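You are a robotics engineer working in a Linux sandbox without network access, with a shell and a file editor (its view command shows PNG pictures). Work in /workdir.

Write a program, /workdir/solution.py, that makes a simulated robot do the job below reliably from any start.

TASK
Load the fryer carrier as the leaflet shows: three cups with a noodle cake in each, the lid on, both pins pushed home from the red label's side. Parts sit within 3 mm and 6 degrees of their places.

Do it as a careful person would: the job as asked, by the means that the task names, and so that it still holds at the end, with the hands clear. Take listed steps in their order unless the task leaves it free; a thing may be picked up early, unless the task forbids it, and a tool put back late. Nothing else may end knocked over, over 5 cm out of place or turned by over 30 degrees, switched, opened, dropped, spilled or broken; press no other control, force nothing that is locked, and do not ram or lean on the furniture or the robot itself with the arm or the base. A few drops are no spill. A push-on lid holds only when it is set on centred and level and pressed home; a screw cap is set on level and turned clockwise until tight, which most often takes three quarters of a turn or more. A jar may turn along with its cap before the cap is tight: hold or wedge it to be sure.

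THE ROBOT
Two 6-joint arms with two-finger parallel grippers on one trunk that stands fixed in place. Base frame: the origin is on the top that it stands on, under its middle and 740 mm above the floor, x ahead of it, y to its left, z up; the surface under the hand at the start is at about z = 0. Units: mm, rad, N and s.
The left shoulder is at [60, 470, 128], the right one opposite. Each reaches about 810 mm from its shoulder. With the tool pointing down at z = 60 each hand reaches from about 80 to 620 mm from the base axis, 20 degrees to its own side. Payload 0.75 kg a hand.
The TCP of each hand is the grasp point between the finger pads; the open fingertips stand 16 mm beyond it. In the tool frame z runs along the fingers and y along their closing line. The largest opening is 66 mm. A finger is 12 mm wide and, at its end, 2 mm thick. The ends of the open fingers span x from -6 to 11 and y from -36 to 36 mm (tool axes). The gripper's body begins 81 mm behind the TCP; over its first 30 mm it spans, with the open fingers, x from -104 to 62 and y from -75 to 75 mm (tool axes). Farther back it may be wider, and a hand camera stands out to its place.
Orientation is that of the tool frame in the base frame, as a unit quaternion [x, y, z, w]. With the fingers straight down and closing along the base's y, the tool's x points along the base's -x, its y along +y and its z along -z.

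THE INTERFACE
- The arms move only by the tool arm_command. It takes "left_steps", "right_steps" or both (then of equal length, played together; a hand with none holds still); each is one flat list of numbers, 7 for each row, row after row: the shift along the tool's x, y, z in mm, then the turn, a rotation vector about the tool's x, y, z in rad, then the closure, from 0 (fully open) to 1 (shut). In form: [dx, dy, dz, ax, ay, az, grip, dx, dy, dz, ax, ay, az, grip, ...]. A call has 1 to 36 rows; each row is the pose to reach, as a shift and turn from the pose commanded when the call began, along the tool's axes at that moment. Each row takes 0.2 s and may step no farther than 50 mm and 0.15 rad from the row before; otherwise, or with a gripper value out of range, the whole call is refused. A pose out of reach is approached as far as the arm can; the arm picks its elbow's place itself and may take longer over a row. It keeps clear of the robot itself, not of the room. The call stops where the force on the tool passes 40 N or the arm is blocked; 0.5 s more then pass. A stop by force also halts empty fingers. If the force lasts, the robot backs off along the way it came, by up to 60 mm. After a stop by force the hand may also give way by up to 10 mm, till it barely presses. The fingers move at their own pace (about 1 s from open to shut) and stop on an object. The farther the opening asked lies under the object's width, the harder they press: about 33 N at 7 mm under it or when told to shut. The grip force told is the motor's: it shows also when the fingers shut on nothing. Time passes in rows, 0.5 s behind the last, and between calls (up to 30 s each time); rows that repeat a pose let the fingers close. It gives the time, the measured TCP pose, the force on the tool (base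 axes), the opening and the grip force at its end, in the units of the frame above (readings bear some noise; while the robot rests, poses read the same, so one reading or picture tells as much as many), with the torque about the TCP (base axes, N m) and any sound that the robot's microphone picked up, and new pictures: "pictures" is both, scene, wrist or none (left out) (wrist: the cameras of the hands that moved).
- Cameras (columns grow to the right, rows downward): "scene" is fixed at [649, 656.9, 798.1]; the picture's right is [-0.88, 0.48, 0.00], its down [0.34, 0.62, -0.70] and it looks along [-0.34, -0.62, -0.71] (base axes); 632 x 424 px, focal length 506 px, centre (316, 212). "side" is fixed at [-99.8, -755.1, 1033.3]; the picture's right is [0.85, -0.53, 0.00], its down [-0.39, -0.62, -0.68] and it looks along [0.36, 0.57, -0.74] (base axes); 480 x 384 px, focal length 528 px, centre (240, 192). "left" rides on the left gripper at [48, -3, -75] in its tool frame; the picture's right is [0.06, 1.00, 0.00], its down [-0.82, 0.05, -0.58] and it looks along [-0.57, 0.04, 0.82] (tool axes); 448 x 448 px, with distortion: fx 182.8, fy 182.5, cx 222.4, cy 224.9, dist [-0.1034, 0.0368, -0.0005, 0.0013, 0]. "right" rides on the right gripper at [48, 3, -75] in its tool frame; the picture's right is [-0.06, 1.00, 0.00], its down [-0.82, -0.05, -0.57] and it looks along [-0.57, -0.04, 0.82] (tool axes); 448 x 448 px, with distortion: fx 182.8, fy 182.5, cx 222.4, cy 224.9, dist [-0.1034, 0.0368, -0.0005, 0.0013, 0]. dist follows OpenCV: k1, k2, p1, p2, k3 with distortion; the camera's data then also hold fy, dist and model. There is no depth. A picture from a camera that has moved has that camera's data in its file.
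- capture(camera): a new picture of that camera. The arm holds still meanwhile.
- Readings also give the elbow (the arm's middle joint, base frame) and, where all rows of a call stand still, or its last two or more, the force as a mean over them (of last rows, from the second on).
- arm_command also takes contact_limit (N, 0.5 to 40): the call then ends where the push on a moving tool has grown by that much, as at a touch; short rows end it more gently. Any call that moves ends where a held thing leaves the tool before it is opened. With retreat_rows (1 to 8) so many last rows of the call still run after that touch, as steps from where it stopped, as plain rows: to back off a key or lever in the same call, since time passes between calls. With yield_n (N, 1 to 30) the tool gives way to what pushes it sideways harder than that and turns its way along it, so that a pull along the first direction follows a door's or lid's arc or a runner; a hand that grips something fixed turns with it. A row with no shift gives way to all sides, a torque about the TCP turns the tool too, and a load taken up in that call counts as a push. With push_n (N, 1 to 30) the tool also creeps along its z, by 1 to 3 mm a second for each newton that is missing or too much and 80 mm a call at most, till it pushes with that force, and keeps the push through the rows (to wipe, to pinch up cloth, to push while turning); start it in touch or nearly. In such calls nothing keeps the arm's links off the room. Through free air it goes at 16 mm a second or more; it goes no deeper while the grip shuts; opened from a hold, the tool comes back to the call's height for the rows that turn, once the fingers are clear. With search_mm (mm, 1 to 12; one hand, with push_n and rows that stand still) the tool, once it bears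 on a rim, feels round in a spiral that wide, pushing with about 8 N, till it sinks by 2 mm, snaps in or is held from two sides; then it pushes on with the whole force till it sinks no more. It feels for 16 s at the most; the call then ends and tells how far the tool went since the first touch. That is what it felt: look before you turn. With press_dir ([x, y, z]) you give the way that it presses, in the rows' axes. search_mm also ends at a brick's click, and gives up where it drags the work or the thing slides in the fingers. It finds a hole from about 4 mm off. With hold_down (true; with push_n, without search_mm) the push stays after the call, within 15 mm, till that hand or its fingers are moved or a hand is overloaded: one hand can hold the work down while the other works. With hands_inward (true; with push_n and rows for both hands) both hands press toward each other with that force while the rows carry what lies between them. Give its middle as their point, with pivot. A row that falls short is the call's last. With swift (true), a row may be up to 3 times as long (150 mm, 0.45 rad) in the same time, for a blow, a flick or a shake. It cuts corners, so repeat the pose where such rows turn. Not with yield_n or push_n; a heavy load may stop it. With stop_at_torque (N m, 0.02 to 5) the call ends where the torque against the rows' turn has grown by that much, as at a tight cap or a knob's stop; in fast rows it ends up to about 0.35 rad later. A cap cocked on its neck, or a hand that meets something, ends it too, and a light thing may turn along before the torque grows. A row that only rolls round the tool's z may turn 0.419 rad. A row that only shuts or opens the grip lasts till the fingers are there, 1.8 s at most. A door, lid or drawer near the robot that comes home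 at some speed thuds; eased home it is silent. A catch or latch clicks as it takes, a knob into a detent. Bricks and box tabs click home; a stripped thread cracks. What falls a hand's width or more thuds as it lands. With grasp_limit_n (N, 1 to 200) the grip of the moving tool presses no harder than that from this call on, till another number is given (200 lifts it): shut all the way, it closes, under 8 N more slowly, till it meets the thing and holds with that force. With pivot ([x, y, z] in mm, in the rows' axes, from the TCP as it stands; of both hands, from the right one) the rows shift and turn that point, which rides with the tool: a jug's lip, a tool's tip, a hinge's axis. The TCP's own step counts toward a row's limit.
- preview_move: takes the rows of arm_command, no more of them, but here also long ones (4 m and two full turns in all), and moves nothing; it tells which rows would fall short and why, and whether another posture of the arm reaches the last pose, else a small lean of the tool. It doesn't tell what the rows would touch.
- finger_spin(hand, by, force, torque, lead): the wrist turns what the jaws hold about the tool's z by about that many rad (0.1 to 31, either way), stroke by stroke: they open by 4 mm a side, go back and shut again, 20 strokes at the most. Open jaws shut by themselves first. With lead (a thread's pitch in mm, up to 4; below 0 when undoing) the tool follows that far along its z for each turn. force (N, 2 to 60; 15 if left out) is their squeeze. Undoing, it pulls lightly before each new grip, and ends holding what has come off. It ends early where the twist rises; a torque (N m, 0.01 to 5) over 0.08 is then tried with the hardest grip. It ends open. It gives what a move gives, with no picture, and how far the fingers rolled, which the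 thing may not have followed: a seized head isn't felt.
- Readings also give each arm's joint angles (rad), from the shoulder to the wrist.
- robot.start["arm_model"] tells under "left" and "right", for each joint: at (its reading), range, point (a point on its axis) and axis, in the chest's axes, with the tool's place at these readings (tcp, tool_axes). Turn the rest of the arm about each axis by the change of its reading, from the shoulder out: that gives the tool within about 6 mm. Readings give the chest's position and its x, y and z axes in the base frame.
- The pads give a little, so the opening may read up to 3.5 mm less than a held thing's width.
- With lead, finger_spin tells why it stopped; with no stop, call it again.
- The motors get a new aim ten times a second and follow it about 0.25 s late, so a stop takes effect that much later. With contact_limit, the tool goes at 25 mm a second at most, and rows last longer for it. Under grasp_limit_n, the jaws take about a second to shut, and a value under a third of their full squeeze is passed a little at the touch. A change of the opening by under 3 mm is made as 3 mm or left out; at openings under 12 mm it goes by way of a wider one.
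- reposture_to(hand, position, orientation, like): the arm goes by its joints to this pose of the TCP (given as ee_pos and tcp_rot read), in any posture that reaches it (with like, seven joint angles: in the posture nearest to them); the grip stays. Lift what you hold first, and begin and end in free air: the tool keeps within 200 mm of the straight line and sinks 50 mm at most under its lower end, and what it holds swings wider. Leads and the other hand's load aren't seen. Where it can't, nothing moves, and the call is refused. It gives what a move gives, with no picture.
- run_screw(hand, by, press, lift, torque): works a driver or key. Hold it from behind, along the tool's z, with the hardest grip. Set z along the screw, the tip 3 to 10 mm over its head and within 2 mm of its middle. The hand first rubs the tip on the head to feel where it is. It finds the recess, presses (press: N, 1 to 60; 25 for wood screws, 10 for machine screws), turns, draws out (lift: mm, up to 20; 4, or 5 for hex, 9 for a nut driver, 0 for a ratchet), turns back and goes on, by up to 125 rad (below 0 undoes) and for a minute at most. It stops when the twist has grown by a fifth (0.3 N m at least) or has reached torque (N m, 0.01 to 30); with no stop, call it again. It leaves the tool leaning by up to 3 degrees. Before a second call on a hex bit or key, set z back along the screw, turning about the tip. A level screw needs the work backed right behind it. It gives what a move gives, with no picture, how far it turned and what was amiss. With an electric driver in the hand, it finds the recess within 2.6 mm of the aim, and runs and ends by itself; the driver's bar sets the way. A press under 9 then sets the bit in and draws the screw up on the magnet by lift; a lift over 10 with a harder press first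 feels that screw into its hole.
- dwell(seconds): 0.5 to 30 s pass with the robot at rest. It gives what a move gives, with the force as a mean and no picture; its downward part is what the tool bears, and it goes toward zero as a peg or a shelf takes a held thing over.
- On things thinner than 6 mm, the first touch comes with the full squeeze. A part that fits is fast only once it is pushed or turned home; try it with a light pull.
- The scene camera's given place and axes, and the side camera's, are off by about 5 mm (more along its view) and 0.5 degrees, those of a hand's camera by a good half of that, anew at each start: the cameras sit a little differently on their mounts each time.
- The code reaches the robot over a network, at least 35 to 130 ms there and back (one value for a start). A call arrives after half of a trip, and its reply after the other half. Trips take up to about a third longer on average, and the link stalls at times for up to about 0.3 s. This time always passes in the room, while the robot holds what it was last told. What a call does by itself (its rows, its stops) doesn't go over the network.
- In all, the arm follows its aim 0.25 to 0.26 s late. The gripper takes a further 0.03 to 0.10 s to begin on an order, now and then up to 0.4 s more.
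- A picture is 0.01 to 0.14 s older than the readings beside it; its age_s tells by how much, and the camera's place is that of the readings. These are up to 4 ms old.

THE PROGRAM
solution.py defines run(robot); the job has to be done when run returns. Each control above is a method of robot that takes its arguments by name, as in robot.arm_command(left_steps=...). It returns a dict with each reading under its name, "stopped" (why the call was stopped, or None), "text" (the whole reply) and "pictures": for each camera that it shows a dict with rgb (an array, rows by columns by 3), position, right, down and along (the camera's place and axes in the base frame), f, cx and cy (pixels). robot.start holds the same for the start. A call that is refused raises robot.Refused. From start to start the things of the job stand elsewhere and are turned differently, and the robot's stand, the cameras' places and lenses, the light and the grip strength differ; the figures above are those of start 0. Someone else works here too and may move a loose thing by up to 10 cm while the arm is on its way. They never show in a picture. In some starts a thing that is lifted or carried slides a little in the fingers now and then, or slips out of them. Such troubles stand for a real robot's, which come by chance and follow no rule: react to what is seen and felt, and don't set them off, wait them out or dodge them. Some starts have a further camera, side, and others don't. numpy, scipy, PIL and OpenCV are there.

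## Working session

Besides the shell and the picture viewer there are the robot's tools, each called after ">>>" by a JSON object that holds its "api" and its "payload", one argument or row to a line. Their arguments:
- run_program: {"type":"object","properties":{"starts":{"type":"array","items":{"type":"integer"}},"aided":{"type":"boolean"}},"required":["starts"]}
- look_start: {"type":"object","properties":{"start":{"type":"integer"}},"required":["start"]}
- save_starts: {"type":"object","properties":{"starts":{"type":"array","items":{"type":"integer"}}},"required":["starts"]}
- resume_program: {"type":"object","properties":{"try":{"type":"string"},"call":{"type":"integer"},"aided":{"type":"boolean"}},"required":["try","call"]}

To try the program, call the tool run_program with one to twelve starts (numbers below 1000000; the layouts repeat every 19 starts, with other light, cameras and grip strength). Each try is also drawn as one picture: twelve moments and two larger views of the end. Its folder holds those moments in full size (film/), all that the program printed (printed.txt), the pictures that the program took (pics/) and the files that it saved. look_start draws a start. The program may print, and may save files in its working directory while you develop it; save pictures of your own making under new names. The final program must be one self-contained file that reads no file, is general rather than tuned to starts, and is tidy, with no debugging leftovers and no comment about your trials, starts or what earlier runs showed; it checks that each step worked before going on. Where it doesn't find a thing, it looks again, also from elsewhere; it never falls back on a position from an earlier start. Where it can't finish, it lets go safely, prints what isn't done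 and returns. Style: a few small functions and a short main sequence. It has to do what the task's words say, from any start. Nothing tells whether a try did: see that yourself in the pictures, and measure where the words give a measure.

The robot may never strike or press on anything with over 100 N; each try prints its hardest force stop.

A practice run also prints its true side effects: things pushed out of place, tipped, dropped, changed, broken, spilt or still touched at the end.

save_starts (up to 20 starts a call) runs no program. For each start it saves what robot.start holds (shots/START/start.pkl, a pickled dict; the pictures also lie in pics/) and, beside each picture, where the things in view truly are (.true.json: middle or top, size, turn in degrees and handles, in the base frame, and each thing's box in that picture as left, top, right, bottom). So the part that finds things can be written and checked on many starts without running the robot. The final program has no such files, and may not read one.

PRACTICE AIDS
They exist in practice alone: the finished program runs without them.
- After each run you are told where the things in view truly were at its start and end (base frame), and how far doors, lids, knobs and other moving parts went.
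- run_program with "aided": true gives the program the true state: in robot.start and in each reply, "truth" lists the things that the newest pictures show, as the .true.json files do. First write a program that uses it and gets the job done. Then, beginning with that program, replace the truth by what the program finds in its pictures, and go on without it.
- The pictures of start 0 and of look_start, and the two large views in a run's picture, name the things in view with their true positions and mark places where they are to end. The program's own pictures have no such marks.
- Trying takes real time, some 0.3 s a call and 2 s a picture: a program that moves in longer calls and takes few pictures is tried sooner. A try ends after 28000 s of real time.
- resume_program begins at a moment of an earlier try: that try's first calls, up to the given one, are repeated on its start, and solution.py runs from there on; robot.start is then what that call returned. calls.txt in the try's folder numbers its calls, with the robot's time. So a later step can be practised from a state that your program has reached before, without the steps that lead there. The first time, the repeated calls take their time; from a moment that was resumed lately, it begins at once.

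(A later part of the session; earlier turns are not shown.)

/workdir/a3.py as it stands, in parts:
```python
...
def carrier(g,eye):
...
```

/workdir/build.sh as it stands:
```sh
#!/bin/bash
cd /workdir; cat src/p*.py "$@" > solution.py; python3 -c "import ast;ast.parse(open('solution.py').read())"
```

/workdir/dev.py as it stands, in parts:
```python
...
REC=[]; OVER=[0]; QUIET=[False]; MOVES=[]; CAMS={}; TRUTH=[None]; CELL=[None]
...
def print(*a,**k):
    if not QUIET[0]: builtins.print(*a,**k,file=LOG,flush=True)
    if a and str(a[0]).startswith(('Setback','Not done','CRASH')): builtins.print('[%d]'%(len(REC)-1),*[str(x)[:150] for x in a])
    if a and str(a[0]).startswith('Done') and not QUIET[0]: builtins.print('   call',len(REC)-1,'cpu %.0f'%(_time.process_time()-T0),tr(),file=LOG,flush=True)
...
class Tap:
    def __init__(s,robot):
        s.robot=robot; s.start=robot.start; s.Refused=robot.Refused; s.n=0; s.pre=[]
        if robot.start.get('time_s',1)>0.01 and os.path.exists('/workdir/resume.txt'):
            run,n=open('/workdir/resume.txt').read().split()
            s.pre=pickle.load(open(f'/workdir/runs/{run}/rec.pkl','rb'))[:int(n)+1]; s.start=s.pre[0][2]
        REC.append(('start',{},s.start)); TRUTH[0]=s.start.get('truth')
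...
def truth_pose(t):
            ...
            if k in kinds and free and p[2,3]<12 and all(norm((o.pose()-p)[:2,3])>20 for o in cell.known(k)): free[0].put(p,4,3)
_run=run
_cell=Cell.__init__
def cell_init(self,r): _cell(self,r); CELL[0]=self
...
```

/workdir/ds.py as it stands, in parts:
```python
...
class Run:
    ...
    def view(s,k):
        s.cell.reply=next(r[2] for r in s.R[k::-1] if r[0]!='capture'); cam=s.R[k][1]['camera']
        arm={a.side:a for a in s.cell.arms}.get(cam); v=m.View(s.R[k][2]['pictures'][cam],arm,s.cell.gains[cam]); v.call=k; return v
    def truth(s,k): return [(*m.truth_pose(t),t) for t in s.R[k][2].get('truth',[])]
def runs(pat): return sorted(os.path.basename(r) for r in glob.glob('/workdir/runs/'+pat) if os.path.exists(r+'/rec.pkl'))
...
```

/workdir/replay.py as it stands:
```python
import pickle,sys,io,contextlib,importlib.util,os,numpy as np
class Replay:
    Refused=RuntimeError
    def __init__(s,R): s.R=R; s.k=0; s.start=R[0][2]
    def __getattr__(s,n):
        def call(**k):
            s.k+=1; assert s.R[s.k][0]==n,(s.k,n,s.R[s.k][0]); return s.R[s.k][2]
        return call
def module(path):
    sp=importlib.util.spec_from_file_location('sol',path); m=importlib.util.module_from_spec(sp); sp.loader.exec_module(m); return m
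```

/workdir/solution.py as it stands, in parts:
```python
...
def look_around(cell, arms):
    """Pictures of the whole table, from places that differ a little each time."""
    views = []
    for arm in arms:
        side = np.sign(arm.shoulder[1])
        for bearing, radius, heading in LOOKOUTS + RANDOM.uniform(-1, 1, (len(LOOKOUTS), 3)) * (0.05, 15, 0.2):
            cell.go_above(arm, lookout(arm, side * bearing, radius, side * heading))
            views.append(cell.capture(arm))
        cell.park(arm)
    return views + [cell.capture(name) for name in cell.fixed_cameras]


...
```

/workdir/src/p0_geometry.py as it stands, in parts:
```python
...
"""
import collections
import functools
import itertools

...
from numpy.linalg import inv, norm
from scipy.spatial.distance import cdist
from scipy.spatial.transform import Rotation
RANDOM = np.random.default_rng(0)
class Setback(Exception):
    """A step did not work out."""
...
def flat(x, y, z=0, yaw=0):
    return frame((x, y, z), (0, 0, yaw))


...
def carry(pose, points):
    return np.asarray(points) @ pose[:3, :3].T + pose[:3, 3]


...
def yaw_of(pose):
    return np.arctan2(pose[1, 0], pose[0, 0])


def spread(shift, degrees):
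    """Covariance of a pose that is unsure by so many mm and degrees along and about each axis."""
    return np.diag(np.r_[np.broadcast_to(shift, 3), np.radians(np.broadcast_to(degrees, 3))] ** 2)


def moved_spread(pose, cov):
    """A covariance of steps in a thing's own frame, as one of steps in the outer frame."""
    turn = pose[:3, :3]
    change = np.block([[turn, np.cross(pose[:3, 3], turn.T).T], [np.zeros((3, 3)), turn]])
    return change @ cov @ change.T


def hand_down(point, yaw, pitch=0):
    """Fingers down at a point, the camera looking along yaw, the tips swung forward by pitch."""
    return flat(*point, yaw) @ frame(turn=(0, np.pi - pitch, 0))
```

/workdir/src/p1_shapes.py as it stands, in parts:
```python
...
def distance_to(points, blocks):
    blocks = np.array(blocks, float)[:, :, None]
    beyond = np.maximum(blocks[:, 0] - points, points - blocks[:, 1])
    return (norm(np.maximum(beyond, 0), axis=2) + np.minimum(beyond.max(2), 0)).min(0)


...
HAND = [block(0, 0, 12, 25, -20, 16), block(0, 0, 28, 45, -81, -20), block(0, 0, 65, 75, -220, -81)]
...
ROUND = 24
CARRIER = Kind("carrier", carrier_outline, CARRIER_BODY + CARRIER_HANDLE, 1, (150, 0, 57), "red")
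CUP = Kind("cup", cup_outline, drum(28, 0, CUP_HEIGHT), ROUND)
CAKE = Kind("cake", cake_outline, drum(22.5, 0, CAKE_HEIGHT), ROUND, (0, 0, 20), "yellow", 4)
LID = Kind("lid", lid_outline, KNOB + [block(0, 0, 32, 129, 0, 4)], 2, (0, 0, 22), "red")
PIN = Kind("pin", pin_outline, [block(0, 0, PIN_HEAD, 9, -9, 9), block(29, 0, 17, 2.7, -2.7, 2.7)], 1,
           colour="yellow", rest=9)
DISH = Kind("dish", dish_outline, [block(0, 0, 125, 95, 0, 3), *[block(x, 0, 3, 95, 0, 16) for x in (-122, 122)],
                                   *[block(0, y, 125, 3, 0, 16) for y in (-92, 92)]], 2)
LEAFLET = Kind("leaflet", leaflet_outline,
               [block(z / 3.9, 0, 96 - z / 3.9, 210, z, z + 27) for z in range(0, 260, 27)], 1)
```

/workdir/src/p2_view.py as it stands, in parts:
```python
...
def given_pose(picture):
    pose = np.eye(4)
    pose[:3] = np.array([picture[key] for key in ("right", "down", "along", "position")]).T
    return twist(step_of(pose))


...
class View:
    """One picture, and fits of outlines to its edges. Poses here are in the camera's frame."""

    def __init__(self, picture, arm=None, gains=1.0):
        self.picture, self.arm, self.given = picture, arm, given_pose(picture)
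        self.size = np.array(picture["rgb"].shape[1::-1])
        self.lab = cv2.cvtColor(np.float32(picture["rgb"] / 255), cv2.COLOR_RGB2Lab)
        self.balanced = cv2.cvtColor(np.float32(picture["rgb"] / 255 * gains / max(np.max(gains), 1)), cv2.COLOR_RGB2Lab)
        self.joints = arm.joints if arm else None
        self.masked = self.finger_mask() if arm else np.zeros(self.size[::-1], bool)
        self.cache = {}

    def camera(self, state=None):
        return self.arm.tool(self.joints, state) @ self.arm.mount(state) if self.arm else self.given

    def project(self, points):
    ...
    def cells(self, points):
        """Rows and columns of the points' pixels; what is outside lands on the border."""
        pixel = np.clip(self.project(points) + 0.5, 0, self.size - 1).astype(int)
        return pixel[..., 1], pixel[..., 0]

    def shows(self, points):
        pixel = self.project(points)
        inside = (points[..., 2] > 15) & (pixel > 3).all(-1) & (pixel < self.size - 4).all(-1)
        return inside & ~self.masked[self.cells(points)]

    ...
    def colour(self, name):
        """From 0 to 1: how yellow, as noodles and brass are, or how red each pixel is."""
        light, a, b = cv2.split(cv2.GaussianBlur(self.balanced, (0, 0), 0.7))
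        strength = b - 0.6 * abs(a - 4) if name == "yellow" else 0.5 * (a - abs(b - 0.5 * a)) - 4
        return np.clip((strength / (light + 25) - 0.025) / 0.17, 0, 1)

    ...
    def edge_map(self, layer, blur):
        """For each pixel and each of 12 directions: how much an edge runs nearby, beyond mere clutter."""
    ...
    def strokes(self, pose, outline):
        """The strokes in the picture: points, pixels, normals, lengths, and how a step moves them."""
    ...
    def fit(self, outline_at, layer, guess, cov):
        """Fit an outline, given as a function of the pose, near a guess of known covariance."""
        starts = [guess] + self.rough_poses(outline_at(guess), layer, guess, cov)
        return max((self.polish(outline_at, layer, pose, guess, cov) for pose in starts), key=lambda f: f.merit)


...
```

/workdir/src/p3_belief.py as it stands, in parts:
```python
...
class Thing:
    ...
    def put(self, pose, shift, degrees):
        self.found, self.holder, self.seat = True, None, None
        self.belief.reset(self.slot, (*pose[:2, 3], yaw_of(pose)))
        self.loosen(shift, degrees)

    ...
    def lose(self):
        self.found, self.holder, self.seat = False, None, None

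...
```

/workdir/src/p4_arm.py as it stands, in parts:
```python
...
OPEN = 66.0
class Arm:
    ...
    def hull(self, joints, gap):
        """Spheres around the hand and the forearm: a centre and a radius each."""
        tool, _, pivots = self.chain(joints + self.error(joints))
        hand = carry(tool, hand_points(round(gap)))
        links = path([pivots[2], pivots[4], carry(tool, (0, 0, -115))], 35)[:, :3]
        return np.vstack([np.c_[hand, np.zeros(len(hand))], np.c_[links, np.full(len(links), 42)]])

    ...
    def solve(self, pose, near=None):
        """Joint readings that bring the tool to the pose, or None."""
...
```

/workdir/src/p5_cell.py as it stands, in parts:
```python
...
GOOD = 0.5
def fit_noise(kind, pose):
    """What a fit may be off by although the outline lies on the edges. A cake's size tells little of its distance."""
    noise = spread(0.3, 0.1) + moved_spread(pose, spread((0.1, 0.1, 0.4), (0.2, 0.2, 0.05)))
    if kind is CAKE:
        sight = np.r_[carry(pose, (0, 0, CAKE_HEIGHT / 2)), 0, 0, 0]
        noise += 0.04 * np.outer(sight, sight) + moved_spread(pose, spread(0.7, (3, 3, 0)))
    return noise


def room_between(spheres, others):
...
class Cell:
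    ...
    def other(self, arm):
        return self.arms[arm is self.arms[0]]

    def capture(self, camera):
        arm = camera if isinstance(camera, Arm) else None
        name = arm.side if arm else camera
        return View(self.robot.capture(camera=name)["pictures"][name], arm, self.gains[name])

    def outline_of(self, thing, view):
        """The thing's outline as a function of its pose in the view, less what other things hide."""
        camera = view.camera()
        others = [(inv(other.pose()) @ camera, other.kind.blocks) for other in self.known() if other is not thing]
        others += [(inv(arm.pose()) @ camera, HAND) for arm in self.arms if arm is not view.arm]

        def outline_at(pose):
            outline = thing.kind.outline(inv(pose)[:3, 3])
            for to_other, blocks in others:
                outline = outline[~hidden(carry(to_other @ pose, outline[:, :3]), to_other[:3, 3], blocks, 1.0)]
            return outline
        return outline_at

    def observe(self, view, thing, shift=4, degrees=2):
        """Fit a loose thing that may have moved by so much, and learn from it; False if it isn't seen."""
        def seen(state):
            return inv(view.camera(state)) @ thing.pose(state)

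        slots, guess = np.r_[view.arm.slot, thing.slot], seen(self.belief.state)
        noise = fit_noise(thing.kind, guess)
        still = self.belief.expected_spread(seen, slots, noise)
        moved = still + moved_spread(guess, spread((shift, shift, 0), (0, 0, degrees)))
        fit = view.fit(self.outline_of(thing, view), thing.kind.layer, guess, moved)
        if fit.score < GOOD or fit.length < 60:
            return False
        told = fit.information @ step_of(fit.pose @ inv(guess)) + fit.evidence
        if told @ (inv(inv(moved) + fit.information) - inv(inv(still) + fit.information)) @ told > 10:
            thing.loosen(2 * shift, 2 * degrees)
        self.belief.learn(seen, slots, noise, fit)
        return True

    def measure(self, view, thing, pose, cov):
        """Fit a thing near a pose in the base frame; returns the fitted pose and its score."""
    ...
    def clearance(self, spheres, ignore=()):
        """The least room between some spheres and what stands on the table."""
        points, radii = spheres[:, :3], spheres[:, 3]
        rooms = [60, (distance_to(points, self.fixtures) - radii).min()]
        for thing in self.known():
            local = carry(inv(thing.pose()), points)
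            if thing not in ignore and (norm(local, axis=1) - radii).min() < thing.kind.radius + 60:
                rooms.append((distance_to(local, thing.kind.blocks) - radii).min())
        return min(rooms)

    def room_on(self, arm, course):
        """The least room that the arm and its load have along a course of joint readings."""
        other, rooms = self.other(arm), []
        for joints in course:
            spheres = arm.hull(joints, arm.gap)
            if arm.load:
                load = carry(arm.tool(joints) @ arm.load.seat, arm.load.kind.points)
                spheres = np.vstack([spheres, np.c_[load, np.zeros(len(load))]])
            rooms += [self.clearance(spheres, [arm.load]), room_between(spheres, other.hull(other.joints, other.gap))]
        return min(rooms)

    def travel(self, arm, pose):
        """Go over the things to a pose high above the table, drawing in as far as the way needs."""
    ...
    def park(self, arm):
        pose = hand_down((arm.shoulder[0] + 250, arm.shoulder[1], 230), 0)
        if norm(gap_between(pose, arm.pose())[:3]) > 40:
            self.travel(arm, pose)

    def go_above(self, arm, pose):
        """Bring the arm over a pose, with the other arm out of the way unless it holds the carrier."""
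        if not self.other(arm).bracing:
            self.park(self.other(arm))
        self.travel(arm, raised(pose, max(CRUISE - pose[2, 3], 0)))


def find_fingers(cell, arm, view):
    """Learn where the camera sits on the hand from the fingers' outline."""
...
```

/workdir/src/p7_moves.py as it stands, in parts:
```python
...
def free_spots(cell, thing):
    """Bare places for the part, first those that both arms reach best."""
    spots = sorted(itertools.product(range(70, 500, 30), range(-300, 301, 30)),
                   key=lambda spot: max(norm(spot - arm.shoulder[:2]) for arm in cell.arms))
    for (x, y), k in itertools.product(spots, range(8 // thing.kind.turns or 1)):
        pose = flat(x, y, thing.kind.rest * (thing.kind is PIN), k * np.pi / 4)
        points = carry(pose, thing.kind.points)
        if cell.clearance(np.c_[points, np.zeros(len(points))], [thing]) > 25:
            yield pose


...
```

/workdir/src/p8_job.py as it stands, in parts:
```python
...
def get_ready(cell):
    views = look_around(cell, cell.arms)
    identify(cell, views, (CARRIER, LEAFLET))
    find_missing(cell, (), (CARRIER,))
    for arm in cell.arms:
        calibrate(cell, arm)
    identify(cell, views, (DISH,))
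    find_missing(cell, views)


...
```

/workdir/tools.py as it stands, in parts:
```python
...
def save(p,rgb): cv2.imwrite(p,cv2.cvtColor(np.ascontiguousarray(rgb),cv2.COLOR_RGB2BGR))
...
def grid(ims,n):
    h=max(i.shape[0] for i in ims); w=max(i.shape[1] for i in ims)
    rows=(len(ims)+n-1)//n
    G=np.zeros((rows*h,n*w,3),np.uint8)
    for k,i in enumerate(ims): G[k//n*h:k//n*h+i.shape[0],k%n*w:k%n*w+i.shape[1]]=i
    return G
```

View /workdir/v/s.png

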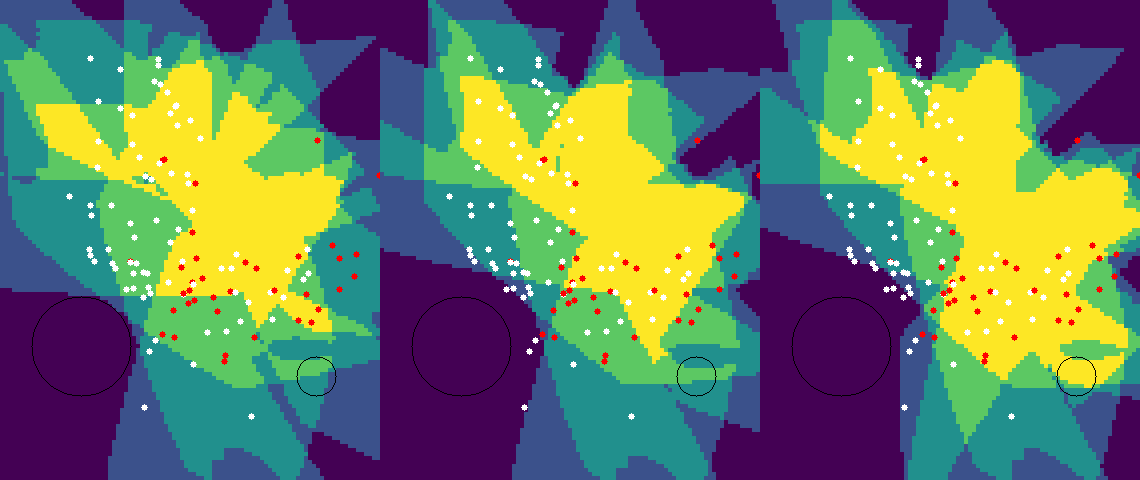

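```bash
cd /workdir && cat > src/p6_search.py <<'EOF'
# ---------------------------------------------------------------- finding things

# Bearing from the left shoulder, radius and pitch; the right arm mirrors them.
LOOKOUTS = [(bearing, 220, 0.05) for bearing in (-0.05, -0.7, -1.35, -2.0)] \
    + [(bearing, 400, 0.25) for bearing in (-1.25, -0.85, -0.45, -0.05)]
# Back from the carrier, aside of it, height, heading and pitch.
CALIBRATION = ((30, 0, 200, 0, 0), (10, 30, 150, 1.2, 0), (10, -30, 150, -1.2, 0), (110, 0, 145, 0, 0.3),
               (50, 0, 145, 0.4, -0.1))
PARTS = (CARRIER, LID, CAKE, CUP, PIN)


def look_around(cell):
    """Pictures of the whole table, from places that differ a little each time."""
    views = []
    for arm in cell.arms:
        for bearing, radius, pitch in LOOKOUTS + RANDOM.uniform(-1, 1, (len(LOOKOUTS), 3)) * (0.06, 10, 0.03):
            facing = flat(*arm.shoulder[:2], 0, bearing * np.sign(arm.shoulder[1]))
            cell.go_above(arm, facing @ hand_down((radius, 0, 310), RANDOM.uniform(-0.2, 0.2), pitch))
            views.append(cell.capture(arm))
        cell.park(arm)
    return views + [cell.capture(name) for name in cell.fixed_cameras]


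def edge_support(view, kind, marks, yaws, step):
    """How well the kind's outline lies on edges, for each yaw and each place of its mark on a grid."""
    back, outline = inv(view.camera()), kind.outline(np.array((0, 0, 2000)))
    outline = outline[np.linspace(0, len(outline) - 1, 48).astype(int)]
    marks = np.float32(carry(back, marks))
    chosen = view.shows(marks)
    if kind.colour:
        patches = cv2.connectedComponents(np.uint8(chosen & (view.colour(kind.colour)[view.cells(marks)] > 0.4)))[1]
        chosen = (patches > 0) & (np.bincount(patches.ravel())[patches] * step ** 2 < 8000)
    support, edges = np.zeros((len(yaws), *chosen.shape)), view.edge_map(kind.layer, 2.5 if step < 6 else 4)
    for k, yaw in enumerate(yaws):
        turn = (back @ flat(0, 0, 0, yaw))[:3, :3].T
        points = marks[chosen][:, None] + np.float32((outline[:, :3] - kind.mark) @ turn)
        along = view.project(points + np.float32(outline[:, 3:] @ turn)) - view.project(points)
        direction = np.round(np.arctan2(along[..., 0], -along[..., 1]) / np.pi * 12).astype(int) % 12
        support[k, chosen] = edges[(*view.cells(points), direction)].mean(1)
    return np.maximum(support, 0) ** 2


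def likely_poses(views, kind):
    """Rough poses on the table, first those that the views together speak for most."""
    step = np.clip(kind.radius / 14, 4, 16)
    marks = np.mgrid[-200:760:step, -620:620:step, :1].transpose(1, 2, 3, 0)[:, :, 0] + (0, 0, kind.mark[2] + kind.rest)
    yaws = np.arange(0, 2 * np.pi / kind.turns, 1.2 * step / kind.radius) if kind.turns < ROUND else [0]
    supports = (edge_support(view, kind, marks, yaws, step) for view in views)
    total = sum(maximum_filter(support, (1, 3, 3)) + 0.3 * support for support in supports)
    while total.max() > 0.01:
        k, *spot = np.unravel_index(total.argmax(), total.shape)
        yield flat(*marks[*spot, :2], kind.rest, yaws[k]) @ flat(*-kind.mark[:2])
        total[:, norm(marks - marks[*spot], axis=2) < 25] = 0


def clearest(views, kind, pose):
    """The views that show a thing at this pose, first those that show most of it largest."""
    def size(view):
        local = inv(view.camera()) @ pose
        points, _, _, lengths, _ = view.strokes(local, kind.outline(inv(local)[:3, 3]))
        return lengths @ view.shows(points) * view.shows(points).mean() ** 2 * (view.shows(points).mean() > 0.4)
    return [view for view in sorted(views, key=size, reverse=True) if size(view) > 0]


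def identify(cell, views, kinds=None):
    pass


EOF
sed -i 's/^from scipy.spatial.distance import cdist/from scipy.ndimage import maximum_filter\nfrom scipy.spatial.distance import cdist/' src/p0_geometry.py
cat >> src/p6_search.py <<'EOF'
def find_missing(cell, views=(), kinds=PARTS):
    pass


def calibrate(cell, arm):
    pass


EOF
./build.sh dev.py
cat > id2.py <<'EOF'
from ds import *
import time,itertools
for name in runs(sys.argv[1]):
    r=Run(name); cell=r.cell; views=[r.view(k) for k in r.caps[:12] if k<r.caps[9]+4]
    T=[]
    for v in views:
        for k,p,t in r.truth(v.call):
            if all(k is not k2 or norm((p-p2)[:2,3])>5 for k2,p2 in T): T.append((k,p))
    print(name,len(views))
    for kind in (m.CARRIER,m.LEAFLET,m.DISH,m.LID,m.CAKE,m.CUP,m.PIN):
        th=[t for t in cell.things if t.kind is kind]; t0=time.time()
        def bare(p):
            P=m.carry(p,kind.points); return cell.clearance(np.c_[P,np.zeros(len(P))],[t for t in cell.things if t.kind is m.DISH and kind is m.CAKE])>-8
        for p in itertools.islice(filter(bare,m.likely_poses(views,kind)),len(th)+2):
            o=[]
            e=[(norm((p-q)[:2,3]),q) for k,q in T if k is kind]; e=min(e,key=lambda e:e[0]) if e else (99,p)
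            for v in m.clearest(views,kind,p)[:4]:
                q,s=cell.measure(v,th[0],p,m.spread((kind.radius/25+4,)*2+(2,),(1,1,4)))
                o.append('%.2f%s'%(s,'(%d,%d)'%(norm((q-e[1])[:2,3]),abs(np.degrees((m.yaw_of(q@inv(e[1]))+np.pi/kind.turns)%(2*np.pi/kind.turns)-np.pi/kind.turns))*(kind.turns<5)) if e[0]<25 else '')+('s' if not v.arm else ''))
            print('  %-7s %s'%(kind.name,'TRUE' if e[0]<25 else '    '),p[:2,3],' '.join(o),flush=True)
        for t,(k,q) in zip(th,[x for x in T if x[0] is kind]): t.put(q,1,1)
EOF
(python3 id2.py '013_start4[02]' > /tmp/o1 2>&1 &  python3 id2.py '013_start5[14]' > /tmp/o2 2>&1; wait); cat /tmp/o1 /tmp/o2
```

```text
013_start40 12
  carrier TRUE [351.9 143.4] 0.65(4,0) 0.66(4,0) 0.72(5,0) 0.73(22,0)s
  carrier TRUE [367.7 160.4] 0.65(4,0) 0.66(4,0) 0.72(5,0) 0.72(4,0)
  carrier      [337.9 160.4] 0.65 0.66 0.72 0.73s
  leaflet TRUE [ 632. -124.] 0.72(34,1)s 0.66(3,0)s 0.73(5,0) 0.68(6,0)
  leaflet      [632. -92.] 0.72s 0.66s 0.68 0.69
  leaflet      [ 600. -124.] 0.72s 0.60s 0.67 0.68
  dish    TRUE [ 194.5 -236.7] 0.60(14,0)s 0.68(12,0)s 0.74(8,0) 0.76(4,0)
  dish    TRUE [ 217.1 -225.5] 0.59(18,0)s 0.73(10,0) 0.67(6,0)s 0.74(2,0)
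  dish         [ 183.3 -214.2] 0.61s 0.73 0.68s 0.76
  lid     TRUE [502.8 253.8] 0.56(7,0) 0.56(7,0) 0.55(5,0) 0.74(6,0)
  lid     TRUE [521.8 234.8] 0.56(7,0) 0.56(7,0) 0.55(5,0) 0.72(26,0)s
  lid          [502.8 282.3] 0.56 0.56 0.71s 0.74
  cake    TRUE [ 256. -192.] 0.78(4,0) 0.00(2,0) 0.78(13,0)s 0.00(2,0)
  cake    TRUE [ 128. -204.] 0.78(2,0) 0.78(14,0)s 0.78(3,0) 0.00(2,0)
  cake    TRUE [ 200. -280.] 0.78(1,0) 0.78(12,0)s 0.00(7,0) 0.00(7,0)s
  cake    TRUE [ 220. -264.] 0.78(6,0) 0.79(21,0)s 0.00(12,0) 0.00(20,0)s
  cake         [ 152. -192.] 0.78 0.78 0.00s 0.00
  cup     TRUE [ 44. 332.] 0.67(4,0) 0.70(6,0) 0.75(18,0)s 0.71(4,0)
  cup     TRUE [316. 452.] 0.73(5,0) 0.67(6,0) 0.75(20,0)s 0.73(8,0)s
  cup     TRUE [224. 444.] 0.64(5,0) 0.70(7,0) 0.74(20,0)s 0.57(9,0)s
  cup          [352. 216.] 0.63 0.61 0.35 0.51
  cup          [360. 152.] 0.61 0.36 0.50 0.52
  pin          [740. 456.] 0.32 0.54 0.51 0.00s
  pin          [744. 492.] 0.37 0.53 0.49 0.00s
  pin          [736. 516.] 0.41 0.53 0.47 0.00s
  pin          [736. 428.] 0.36 0.53 0.50 0.00s
013_start42 12
  carrier TRUE [276.7  51.5] 0.69(3,0) 0.67(4,0) 0.62(4,0) 0.72(2,0)
  carrier TRUE [261.8  25.5] 0.67(3,0) 0.69(3,0) 0.62(4,0) 0.72(2,0)
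  carrier      [291.7  25.5] 0.67 0.62 0.69 0.72
  leaflet TRUE [ 616. -236.] 0.72(14,0)s 0.74(8,0)s 0.77(2,0) 0.74(2,0)
  leaflet      [ 616. -268.] 0.72s 0.73s 0.77 0.74
  leaflet      [ 616. -204.] 0.71s 0.75s 0.77 0.74
  dish    TRUE [ 296.  -214.2] 0.78(13,0)s 0.56(9,0)s 0.76(8,0) 0.76(3,0)
  dish         [ 318.5 -202.9] 0.78s 0.56s 0.77 0.79
  dish         [ 284.7 -191.6] 0.78s 0.55s 0.76 0.76
  lid     TRUE [474.3 434.3] 0.57(3,0) 0.74(10,0)s 0.56(3,0) 0.56(2,0)
  lid     TRUE [455.4 453.3] 0.57(2,0) 0.56(3,0) 0.74(9,0)s 0.56(2,0)
  lid          [493.3 415.3] 0.57 0.56 0.74s 0.56
  cake    TRUE [ 356. -168.] 0.76(1,0) 0.79(0,0) 0.00(3,0) 0.00(1,0)s
  cake    TRUE [ 228. -188.] 0.00(3,0) 0.00(3,0) 0.00(1,0)s 0.78(2,0)
  cake    TRUE [ 304. -252.] 0.77(0,0) 0.00(3,0) 0.00(2,0) 0.00(2,0)s
  cake         [ 348. -140.] 0.78 0.77 0.00 0.76s
  cake         [ 228. -160.] 0.78 0.78 0.78 0.77
  cup     TRUE [160.  68.] 0.67(3,0) 0.65(3,0) 0.66(3,0) 0.70(13,0)s
  cup     TRUE [ 96. 216.] 0.65(4,0) 0.74(12,0)s 0.71(7,0)s 0.71(6,0)
  cup     TRUE [212. 368.] 0.67(4,0) 0.70(13,0)s 0.72(3,0) 0.77(13,0)s
  cup          [264. 124.] 0.37 0.48 0.61 0.51
  cup          [264.  72.] 0.41 0.34 0.60 0.47
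  pin          [744. 352.] 0.27 0.43 0.42 0.33
  pin          [748. 288.] 0.28 0.45 0.38 0.00
  pin          [748. 324.] 0.26 0.42 0.43 0.32
  pin          [748. 488.] 0.25 0.40 0.45 0.00s
013_start51 12
  carrier TRUE [366.2  96.2] 0.65(4,1) 0.70(7,0)s 0.72(14,0)s 0.73(4,1)
  carrier TRUE [366.8 113.2] 0.70(7,0)s 0.72(14,0)s 0.65(4,1) 0.73(4,1)
  carrier TRUE [336.4 100.1] 0.65(4,1) 0.70(6,0)s 0.71(13,0)s 0.65(5,0)
  leaflet TRUE [ 696. -124.] 0.74(11,0)s 0.75(13,0)s 0.71(8,1) 0.69(7,1)
  leaflet      [712. -92.] 0.73s 0.75s 0.71 0.69
  leaflet      [ 728. -124.] 0.72s 0.71 0.75s 0.69
  dish    TRUE [ 397.4 -202.9] 0.76(5,0) 0.78(16,0)s 0.78(6,0)s 0.77(4,1)
  dish         [ 420.  -191.6] 0.77 0.78s 0.78s 0.77
  dish    TRUE [ 374.9 -214.2] 0.78(5,0)s 0.78(15,0)s 0.76(1,1) 0.77(4,1)
  lid     TRUE [227.4 358.3] 0.73(0,1) 0.75(7,0)s 0.65(17,0)s 0.69(4,1)
  lid          [227.4 329.8] 0.73 0.75s 0.65s 0.69
  lid          [227.4 386.8] 0.73 0.75s 0.65s 0.69
  cake    TRUE [ 408. -240.] 0.78(6,0) 0.78(6,0) 0.00(5,0) 0.78(6,0)s
  cake    TRUE [ 452. -152.] 0.77(9,0) 0.78(5,0) 0.78(6,0) 0.00(4,0)
  cake    TRUE [ 324. -184.] 0.78(4,0) 0.78(13,0) 0.00(5,0)s 0.79(14,0)s
  cake         [ 348. -192.] 0.78 0.00 0.79 0.78s
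  cake         [ 432. -248.] 0.77 0.79 0.78 0.78s
  cup     TRUE [528. 300.] 0.71(6,0) 0.73(5,0) 0.72(3,0) 0.74(6,0)
  cup     TRUE [248. 160.] 0.68(2,0) 0.63(3,0) 0.74(10,0)s 0.65(6,0)
  cup     TRUE [640. 456.] 0.71(6,0) 0.75(12,0)s 0.73(8,0)s 0.68(8,0)
  cup          [360. 172.] 0.67 0.32 0.48 0.56s
  cup     TRUE [548. 284.] 0.70(6,0) 0.73(5,0) 0.72(2,0) 0.75(6,0)
  pin     TRUE [448. 316.] 0.74(2,0) 0.73(3,0) 0.64(0,2) 0.77(4,0)
  pin     TRUE [204. -60.] 0.59(4,0) 0.65(9,0) 0.74(7,2)s 0.73(16,0)s
  pin          [ 452. -100.] 0.51 0.46 0.00 0.00s
  pin          [ 200. -612.] 0.00s 0.00
013_start54 12
  carrier TRUE [145.3 125.7] 0.65(2,0) 0.71(1,0) 0.74(8,0)s 0.75(15,0)s
  carrier TRUE [128.4 142.8] 0.71(1,0) 0.74(8,0)s 0.65(1,0) 0.75(14,0)s
  carrier TRUE [115.5 125.7] 0.71(1,0) 0.74(9,0)s 0.75(12,0)s 0.62(7,0)
  leaflet TRUE [488. -92.] 0.72(16,0)s 0.74(1,0)s 0.73(3,0) 0.70(1,0)
  leaflet TRUE [ 456. -108.] 0.72(15,0)s 0.74(3,0) 0.74(1,0)s 0.69(13,1)
  leaflet      [456. -76.] 0.72s 0.74s 0.74 0.70
  dish    TRUE [ 205.8 -191.6] 0.79(8,0)s 0.75(12,0)s 0.78(1,0) 0.76(1,0)
  dish    TRUE [ 183.3 -202.9] 0.79(10,0)s 0.75(10,0)s 0.78(1,0) 0.74(3,0)
  dish    TRUE [ 194.5 -169.1] 0.79(9,0)s 0.75(13,0)s 0.78(1,0) 0.76(2,0)
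  lid     TRUE [341.4 443.8] 0.56(4,0) 0.78(11,0)s 0.57(4,0) 0.76(12,0)s
  lid     TRUE [341.4 472.3] 0.56(4,0) 0.78(10,0)s 0.57(3,0) 0.76(16,0)s
  lid          [322.4 424.8] 0.56 0.78s 0.57 0.76s
  cake    TRUE [ 252. -140.] 0.77(2,0) 0.78(4,0) 0.79(6,0)s 0.00(3,0)
  cake    TRUE [ 216. -232.] 0.78(2,0) 0.00(5,0)s 0.78(3,0) 0.00(2,0)
  cake    TRUE [ 128. -184.] 0.00(2,0) 0.00(6,0)s 0.78(3,0) 0.00(6,0)s
  cake         [ 224. -144.] 0.77 0.77 0.78s 0.77
  cake         [ 104. -192.] 0.77 0.78s 0.78 0.00s
  cup     TRUE [-68. 344.] 0.70(0,0) 0.77(10,0)s 0.73(8,0)s
  cup     TRUE [176. 336.] 0.78(8,0)s 0.75(10,0)s 0.68(2,0) 0.65(2,0)
  cup     TRUE [-92. 128.] 0.78(9,0)s 0.74(8,0)s 0.40(0,0)
  cup          [152. 196.] 0.48 0.49 0.75s 0.75s
  cup     TRUE [-68. 136.] 0.78(6,0)s 0.78(18,0)s 0.41(1,0) 0.69(1,0)
  pin          [ 212. -288.] 0.55s 0.00 0.00s 0.00
  pin          [ 236. -280.] 0.51s 0.00 0.00 0.00s
  pin          [-196. -620.] 0.00
  pin          [-188. -596.] 0.00
```

```bash
cd /workdir && cat > id3.py <<'EOF'
from ds import *
ims=[]
for name in runs(sys.argv[1]):
    r=Run(name); cell=r.cell; views=[r.view(k) for k in r.caps[:12] if k<r.caps[9]+4]
    T=[]
    for v in views:
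        for k,p,t in r.truth(v.call):
            if all(k is not k2 or norm((p-p2)[:2,3])>5 for k2,p2 in T): T.append((k,p))
    for k,p in T:
        if k is m.PIN:
            for v in m.clearest(views,k,p)[:2]:
                u=v.project(m.carry(inv(v.camera())@p,(10,0,0))).astype(int); 
                pad=lambda a:np.pad(a,((30,30),(30,30),(0,0)))[u[1]+10:u[1]+50,u[0]+10:u[0]+50]
                c=np.uint8(255*v.colour('yellow'))[...,None].repeat(3,2)
                ims.append(np.vstack([up(pad(v.picture['rgb']),2),up(pad(c),2)]))
save('/workdir/v/s.png',grid(ims,16))
EOF
python3 id3.py '013_*'
```

```text
(no output)
```

View /workdir/v/s.png

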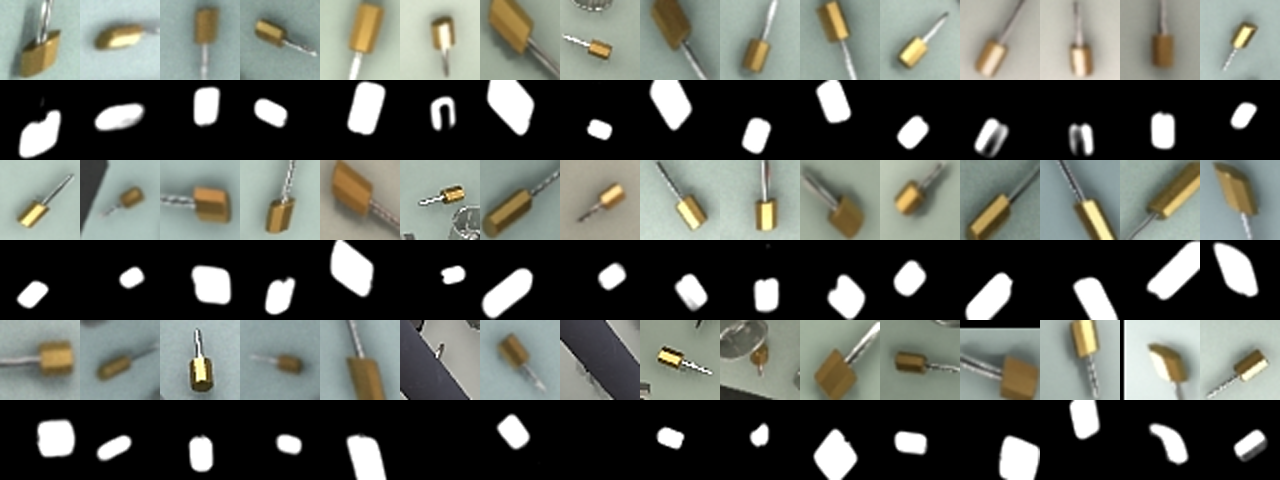

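```bash
cd /workdir && python3 - <<'EOF'
s=open('src/p6_search.py').read()
s=s[:s.index('def identify(')]
s=s.replace('''        patches = cv2.connectedComponents(np.uint8(chosen & (view.colour(kind.colour)[view.cells(marks)] > 0.4)))[1]
        chosen = (patches > 0) & (np.bincount(patches.ravel())[patches] * step ** 2 < 8000)
''','''        coloured = chosen & (view.colour(kind.colour)[view.cells(marks)] > 0.4)
        patches = cv2.connectedComponents(np.uint8(np.pad(coloured, 1, constant_values=True)))[1]
        chosen = coloured & (np.bincount(patches.ravel())[patches[1:-1, 1:-1]] * step ** 2 < 8000)
''')
s=s.replace('''    """The views that show a thing at this pose, first those that show most of it largest."""''','''    """The views that show a thing at this pose, first those that show most of it largest."""''')
s+='''def confirm(cell, views, thing, pose):
    """Take the thing to be near the pose if most of the hands' clearest views of it agree."""
    before, agreed = copy.deepcopy(vars(cell.belief)), []
    thing.put(pose, 8 + thing.kind.radius / 20, 5)
    for arm in cell.arms:
        own = clearest([view for view in views if view.arm is arm], thing.kind, pose)
        agreed += [cell.observe(view, thing, 2, 1) for view in own[:3]]
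    if sum(agreed) <= 0.4 * len(agreed):
        vars(cell.belief).update(before)
        thing.lose()
    return thing.found


def identify(cell, views, kinds):
    """Find the missing things of these kinds in the views."""
    for kind in kinds:
        missing = [thing for thing in cell.things if thing.kind is kind and not thing.found]
        bare = (pose for pose in likely_poses(views, kind) if cell.room_for(kind, pose) > -8)
        for pose in itertools.islice(bare, len(missing) and len(missing) + 2):
            if confirm(cell, views, missing[0], pose):
                missing.pop(0)
            if not missing:
                break


def find_missing(cell, views, kinds=PARTS):
    """Look, and look again from elsewhere, until all things of these kinds are found."""
    for rounds_left in (2, 1, 0):
        identify(cell, views, kinds)
        missing = {thing.kind.name for thing in cell.things if not thing.found and thing.kind in kinds}
        if not missing:
            return views
        if rounds_left:
            views = look_around(cell)
    raise Setback("not found: " + ", ".join(sorted(missing)))


def calibrate(cell, arm):
    """Learn the arm's errors by looking at the carrier from several sides."""
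    seen = 0
    for back, aside, height, heading, pitch in CALIBRATION:
        centre = cell.carrier.pose()[:3, 3]
        radius = min(norm((centre - arm.shoulder)[:2]), 570) - back
        facing = flat(*arm.shoulder[:2], 0, arm.bearing(centre))
        for dodge in ((0, 0), (0, 50), (0, -50), (-40, 80), (-40, -80), (0, 120), (0, -120)):
            pose = facing @ flat(*dodge) @ hand_down((radius, aside, height), heading, pitch)
            joints = arm.solve(pose)
            if joints is not None and cell.clearance(arm.hull(joints, OPEN)) > 25:
                cell.park(cell.other(arm))
                cell.travel(arm, pose)
                seen += cell.observe(cell.capture(arm), cell.carrier, 1, 0.5)
                break
    if seen < 3:
        cell.carrier.lose()
        raise Setback("the carrier is not seen well")


'''
open('src/p6_search.py','w').write(s)

s=open('src/p0_geometry.py').read()
s=s.replace('import collections\n','import collections\nimport copy\n')
open('src/p0_geometry.py','w').write(s)

s=open('src/p2_view.py').read()
s=s.replace('''    def __init__(self, picture, arm=None, gains=1.0):
        self.picture, self.arm, self.given = picture, arm, given_pose(picture)
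''','''    def __init__(self, picture, arm=None, gains=1.0, hands=()):
        self.picture, self.arm, self.hands, self.given = picture, arm, hands, given_pose(picture)
''')
open('src/p2_view.py','w').write(s)

s=open('src/p5_cell.py').read()
s=s.replace('''        return View(self.robot.capture(camera=name)["pictures"][name], arm, self.gains[name])
''','''        hands = [other.pose() for other in self.arms if other is not arm]
        return View(self.robot.capture(camera=name)["pictures"][name], arm, self.gains[name], hands)
''')
s=s.replace('''        others += [(inv(arm.pose()) @ camera, HAND) for arm in self.arms if arm is not view.arm]
''','''        others += [(inv(hand) @ camera, HAND) for hand in view.hands]
''')
s=s.replace('''        noise += 0.04 * np.outer(sight, sight) + moved_spread(pose, spread(0.7, (3, 3, 0)))
''','''        noise += 0.04 * np.outer(sight, sight) + moved_spread(pose, spread(0.7, (3, 3, 0)))
    if kind in (DISH, LEAFLET):
        noise += moved_spread(pose, spread(4, 1.5))
''')
s=s.replace('''        """The least room between some spheres and what stands on the table."""''','''        """The least room between some spheres and what stands on the table or sits in the carrier."""''')
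s=s.replace('''            if thing not in ignore and (norm(local, axis=1) - radii).min() < thing.kind.radius + 60:
                rooms.append((distance_to(local, thing.kind.blocks) - radii).min())
        return min(rooms)
''','''            near = (norm(local, axis=1) - radii).min() < thing.kind.radius + 60
            if near and thing not in ignore and thing.holder not in self.arms:
                rooms.append((distance_to(local, thing.kind.blocks) - radii).min())
        return min(rooms)

    def room_for(self, kind, pose, ignore=()):
        points = carry(pose, kind.points)
        return self.clearance(np.c_[points, np.zeros(len(points))], ignore)
''')
s=s.replace("self.clearance(spheres, [arm.load]), room_between","self.clearance(spheres), room_between")
open('src/p5_cell.py','w').write(s)

s=open('src/p7_moves.py').read()
s=s.replace('''        points = carry(pose, thing.kind.points)
        if cell.clearance(np.c_[points, np.zeros(len(points))], [thing]) > 25:
''','''        if cell.room_for(thing.kind, pose, [thing]) > 25:
''')
open('src/p7_moves.py','w').write(s)

s=open('src/p8_job.py').read()
s=s.replace('''    views = look_around(cell, cell.arms)
    identify(cell, views, (CARRIER, LEAFLET))
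    find_missing(cell, (), (CARRIER,))
    for arm in cell.arms:
        calibrate(cell, arm)
    identify(cell, views, (DISH,))
    find_missing(cell, views)
''','''    views = find_missing(cell, look_around(cell), (CARRIER,))
    identify(cell, views, (LEAFLET,))
    for arm in cell.arms:
        calibrate(cell, arm)
    identify(cell, views, (LEAFLET, DISH))
    find_missing(cell, views)
''')
open('src/p8_job.py','w').write(s)

s=open('dev.py').read()
s=s.replace('''_run=run
''','''_confirm=confirm
def confirm(cell,views,thing,pose):
    r=_confirm(cell,views,thing,pose); T=[truth_pose(t) for v in views for t in REC[v.call][2].get('truth',[])] if len(REC)>1 else []
    e=min([(norm((thing.pose()-p)[:2,3]),np.degrees(yaw_of(thing.pose()@inv(p)))) for k,p in T if k is thing.kind],default=(-1,0))
    print('CONFIRM [%d]'%(len(REC)-1),thing.kind.name,r,pose[:2,3],thing.pose()[:2,3],'%.0f'%np.degrees(yaw_of(thing.pose())),'err %.1f %.0f'%e if r else ''); return r
_run=run
''',1)
open('dev.py','w').write(s)
EOF
rm -f stub_identify; ./build.sh dev.py
sed -i 's/v=m.View(s.R\[k\]\[2\]\[.pictures.\]\[cam\],arm,s.cell.gains\[cam\])/v=m.View(s.R[k][2]["pictures"][cam],arm,s.cell.gains[cam],[a.pose() for a in s.cell.arms if a is not arm])/' ds.py
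cat > id4.py <<'EOF'
from ds import *
import time,itertools
for name in runs(sys.argv[1]):
    r=Run(name,False); cell=r.cell; t0=time.time()
    for arm in cell.arms: m.find_fingers(cell,arm,m.View(r.R[0][2]['pictures'][arm.side],arm))
    n=next(i for i,k in enumerate(r.caps) if r.R[k][1]['camera']=='scene'); n+=1+(r.R[r.caps[n+1]][1]['camera']=='side')
    views=[r.view(k) for k in r.caps[:n]]
    T=[]
    for v in views:
        for k,p,t in r.truth(v.call):
            if all(k is not k2 or norm((p-p2)[:2,3])>5 for k2,p2 in T): T.append((k,p))
    rej=[]; c0=m._confirm
    def conf(cell,views,thing,pose):
        ok=c0(cell,views,thing,pose)
        if not ok: rej.append('%s@%d,%d'%(thing.kind.name,*pose[:2,3]))
        return ok
    m.confirm=conf
    m.identify(cell,views,(m.CARRIER,m.LEAFLET))
    if cell.carrier.found:
        for k in r.caps[n:n+10]: cell.observe(r.view(k),cell.carrier,1,.5)
    m.identify(cell,views,(m.LEAFLET,m.DISH)+m.PARTS)
    o=[]
    for t in cell.things:
        if not t.found: o.append(t.kind.name.upper()+'-MISSING'); continue
        e=min([(norm((t.pose()-q)[:2,3]),abs(np.degrees((m.yaw_of(t.pose()@inv(q))+np.pi/t.kind.turns)%(2*np.pi/t.kind.turns)-np.pi/t.kind.turns))*(t.kind.turns<5)) for k,q in T if k is t.kind],default=(-1,0))
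        o.append('%s %d/%d%s'%(t.kind.name[:3],*e,'!!!' if e[0]>15 or e[1]>12 else ''))
    print(name,'%.0fs'%(time.time()-t0),' '.join(o),rej,flush=True)
EOF
(python3 id4.py '013_start4*' > /tmp/o1 2>&1 &  python3 id4.py '013_start5*' > /tmp/o2 2>&1; wait); cat /tmp/o1 /tmp/o2
```

```text
013_start40 24s car 7/0 lea 9/0 lid 9/0 dis 6/0 cak 3/0 CAKE-MISSING CAKE-MISSING cup 7/0 cup 9/0 cup 8/0 pin 6/0 pin 5/0 ['cake@256,-192', 'cake@200,-276', 'cake@224,-264', 'cake@252,-164']
013_start42 24s car 3/0 lea 3/0 lid 3/0 dis 2/0 cak 1/0 CAKE-MISSING CAKE-MISSING cup 3/0 cup 3/0 cup 2/0 pin 3/0 pin 552/173!!! ['cake@228,-188', 'cake@304,-252', 'cake@228,-160', 'cake@384,-148']
013_start44 23s car 6/0 lea 12/0 lid 6/0 dis 9/1 cak 9/0 cak 7/0 cak 8/0 cup 4/0 cup 3/0 cup 3/0 pin 4/1 pin 6/0 []
013_start47 23s car 4/0 lea 6/0 lid 7/0 dis 0/1 cak 2/0 cak 1/0 CAKE-MISSING cup 7/0 cup 6/0 cup 6/0 pin 4/2 pin 6/0 ['cake@308,-156', 'cake@188,-84', 'cake@300,-132']
013_start48 22s car 3/0 lea 7/1 lid 4/1 dis 5/0 cak 6/0 cak 4/0 CAKE-MISSING cup 5/0 cup 6/0 cup 3/0 pin 2/1 pin 3/1 ['cake@300,-260', 'cake@324,-268', 'cake@360,-164']
013_start50 24s car 1/0 lea 5/0 lid 6/0 dis 4/1 cak 4/0 cak 3/0 CAKE-MISSING cup 1/0 cup 4/0 cup 2/0 pin 0/2 PIN-MISSING ['cake@276,-300', 'cake@296,-280', 'cake@220,-184', 'pin@292,-356', 'pin@392,-272', 'pin@356,-188']
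013_start51 22s car 5/1 lea 8/0 lid 0/1 dis 8/1 cak 9/0 cak 9/0 CAKE-MISSING cup 6/0 cup 3/0 cup 8/0 pin 4/0 pin 7/0 ['cake@412,-240', 'cake@328,-184', 'cake@352,-192']
013_start52 22s car 5/0 lea 3/0 lid 7/0 dis 2/0 cak 3/0 cak 3/0 cak 2/0 cup 5/0 cup 6/0 cup 5/0 pin 4/1 pin 4/1 []
013_start53 22s car 1/0 lea 1/0 lid 1/0 dis 0/0 CAKE-MISSING CAKE-MISSING CAKE-MISSING cup 2/0 cup 1/0 cup 0/0 pin 1/0 pin 444/32!!! ['cake@396,-228', 'cake@320,-292', 'cake@268,-208', 'cake@372,-240', 'cake@296,-300', 'pin@336,-344']
013_start54 22s car 2/0 lea 2/0 lid 4/0 dis 2/0 cak 3/0 cak 2/0 cak 1/0 cup 1/0 cup 2/0 cup 1/0 pin 1/1 PIN-MISSING ['cake@128,-184', 'cake@104,-192', 'cup@-92,128', 'cup@152,196', 'pin@212,-288', 'pin@236,-276', 'pin@280,-108']
013_start55 22s car 5/0 lea 7/0 lid 4/0 dis 7/0 cak 7/0 cak 7/0 cak 6/0 cup 4/0 cup 3/0 cup 4/0 pin 3/1 pin 558/92!!! []
013_start56 21s car 11/0 lea 12/0 lid 11/0 dis 10/0 cak 10/0 cak 9/0 CAKE-MISSING cup 11/0 cup 10/0 cup 9/0 pin 12/0 pin 11/0 ['cake@208,-280', 'cake@228,-264', 'cake@224,-236']
```

```bash
cd /workdir && python3 - <<'EOF'
s=open('src/p6_search.py').read()
s=s.replace('''        coloured = chosen & (view.colour(kind.colour)[view.cells(marks)] > 0.4)
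        patches = cv2.connectedComponents(np.uint8(np.pad(coloured, 1, constant_values=True)))[1]
        chosen = coloured & (np.bincount(patches.ravel())[patches[1:-1, 1:-1]] * step ** 2 < 8000)
''','''        coloured = ~chosen | (view.colour(kind.colour)[view.cells(marks)] > 0.4)
        patches = cv2.connectedComponents(np.uint8(np.pad(coloured, 1, constant_values=True)))[1]
        chosen &= coloured & (np.bincount(patches.ravel())[patches[1:-1, 1:-1]] * step ** 2 < 8000)
''')
open('src/p6_search.py','w').write(s)
s=open('src/p5_cell.py').read()
s=s.replace("if fit.score < GOOD or fit.length < 60:","if fit.score < GOOD or fit.length < 35:")
open('src/p5_cell.py','w').write(s)
s=open('id4.py').read()
s=s.replace("'!!!' if","'!!!@%d,%d'%tuple(t.pose()[:2,3]) if")
open('id4.py','w').write(s)
EOF
./build.sh dev.py; (python3 id4.py '013_start4*' > /tmp/o1 2>&1 &  python3 id4.py '013_start5*' > /tmp/o2 2>&1; wait); cat /tmp/o1 /tmp/o2
```

```text
013_start40 23s car 7/0 lea 9/0 lid 9/0 dis 6/0 cak 4/0 cak 3/0 cak 3/0 cup 7/0 cup 9/0 cup 8/0 pin 6/0 pin 5/0 []
013_start42 23s car 3/0 lea 3/0 lid 3/0 dis 2/0 cak 2/0 cak 2/0 cak 2/0 cup 3/0 cup 3/0 cup 2/0 pin 3/0 pin 345/174!!!@389,-104 ['pin@300,-308', 'pin@332,-300']
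013_start44 23s car 6/0 lea 12/0 lid 6/0 dis 9/1 cak 9/0 cak 7/0 cak 8/0 cup 4/0 cup 3/0 cup 3/0 pin 6/0 pin 4/0 []
013_start47 24s car 4/0 lea 6/0 lid 7/0 dis 0/1 cak 2/0 cak 1/0 cak 2/0 cup 7/0 cup 6/0 cup 6/0 pin 4/2 pin 6/0 []
013_start48 25s car 3/0 lea 7/1 lid 4/1 dis 5/0 cak 6/0 cak 4/0 cak 5/0 cup 5/0 cup 6/0 cup 3/0 pin 2/1 pin 2/1 []
013_start50 23s car 2/0 lea 5/0 lid 6/0 dis 4/1 cak 4/0 cak 3/0 CAKE-MISSING cup 1/0 cup 4/0 cup 2/0 pin 0/2 pin 414/175!!!@294,-347 ['cake@276,-300', 'cake@296,-280', 'cake@220,-184']
013_start51 22s car 5/1 lea 8/0 lid 0/1 dis 8/1 cak 9/0 cak 9/0 cak 8/0 cup 3/0 cup 6/0 cup 8/0 pin 4/0 pin 7/0 []
013_start52 21s car 5/0 lea 3/0 lid 7/0 dis 2/0 cak 3/0 cak 3/0 cak 2/0 cup 5/0 cup 6/0 cup 5/0 pin 4/1 pin 4/1 []
013_start53 23s car 1/0 lea 1/0 lid 1/0 dis 0/0 cak 0/0 cak 2/0 cak 0/0 cup 2/0 cup 1/0 cup 0/0 pin 1/0 pin 444/31!!!@452,-266 ['pin@336,-344']
013_start54 23s car 2/0 lea 3/0 lid 4/0 dis 3/0 cak 3/0 cak 3/0 cak 2/0 cup 1/0 cup 1/0 cup 1/0 pin 524/129!!!@244,-280 pin 1/1 ['cup@-92,128', 'cup@152,196', 'pin@212,-288']
013_start55 25s car 5/0 lea 7/0 lid 4/0 dis 7/0 cak 6/0 cak 7/0 cak 6/0 cup 4/0 cup 3/0 cup 4/0 pin 2/1 pin 555/97!!!@331,-288 []
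013_start56 23s car 11/0 lea 11/0 lid 11/0 dis 10/0 cak 11/0 cak 9/0 cak 12/0 cup 11/0 cup 10/0 cup 9/0 pin 12/0 pin 11/0 ['cake@208,-280']
```

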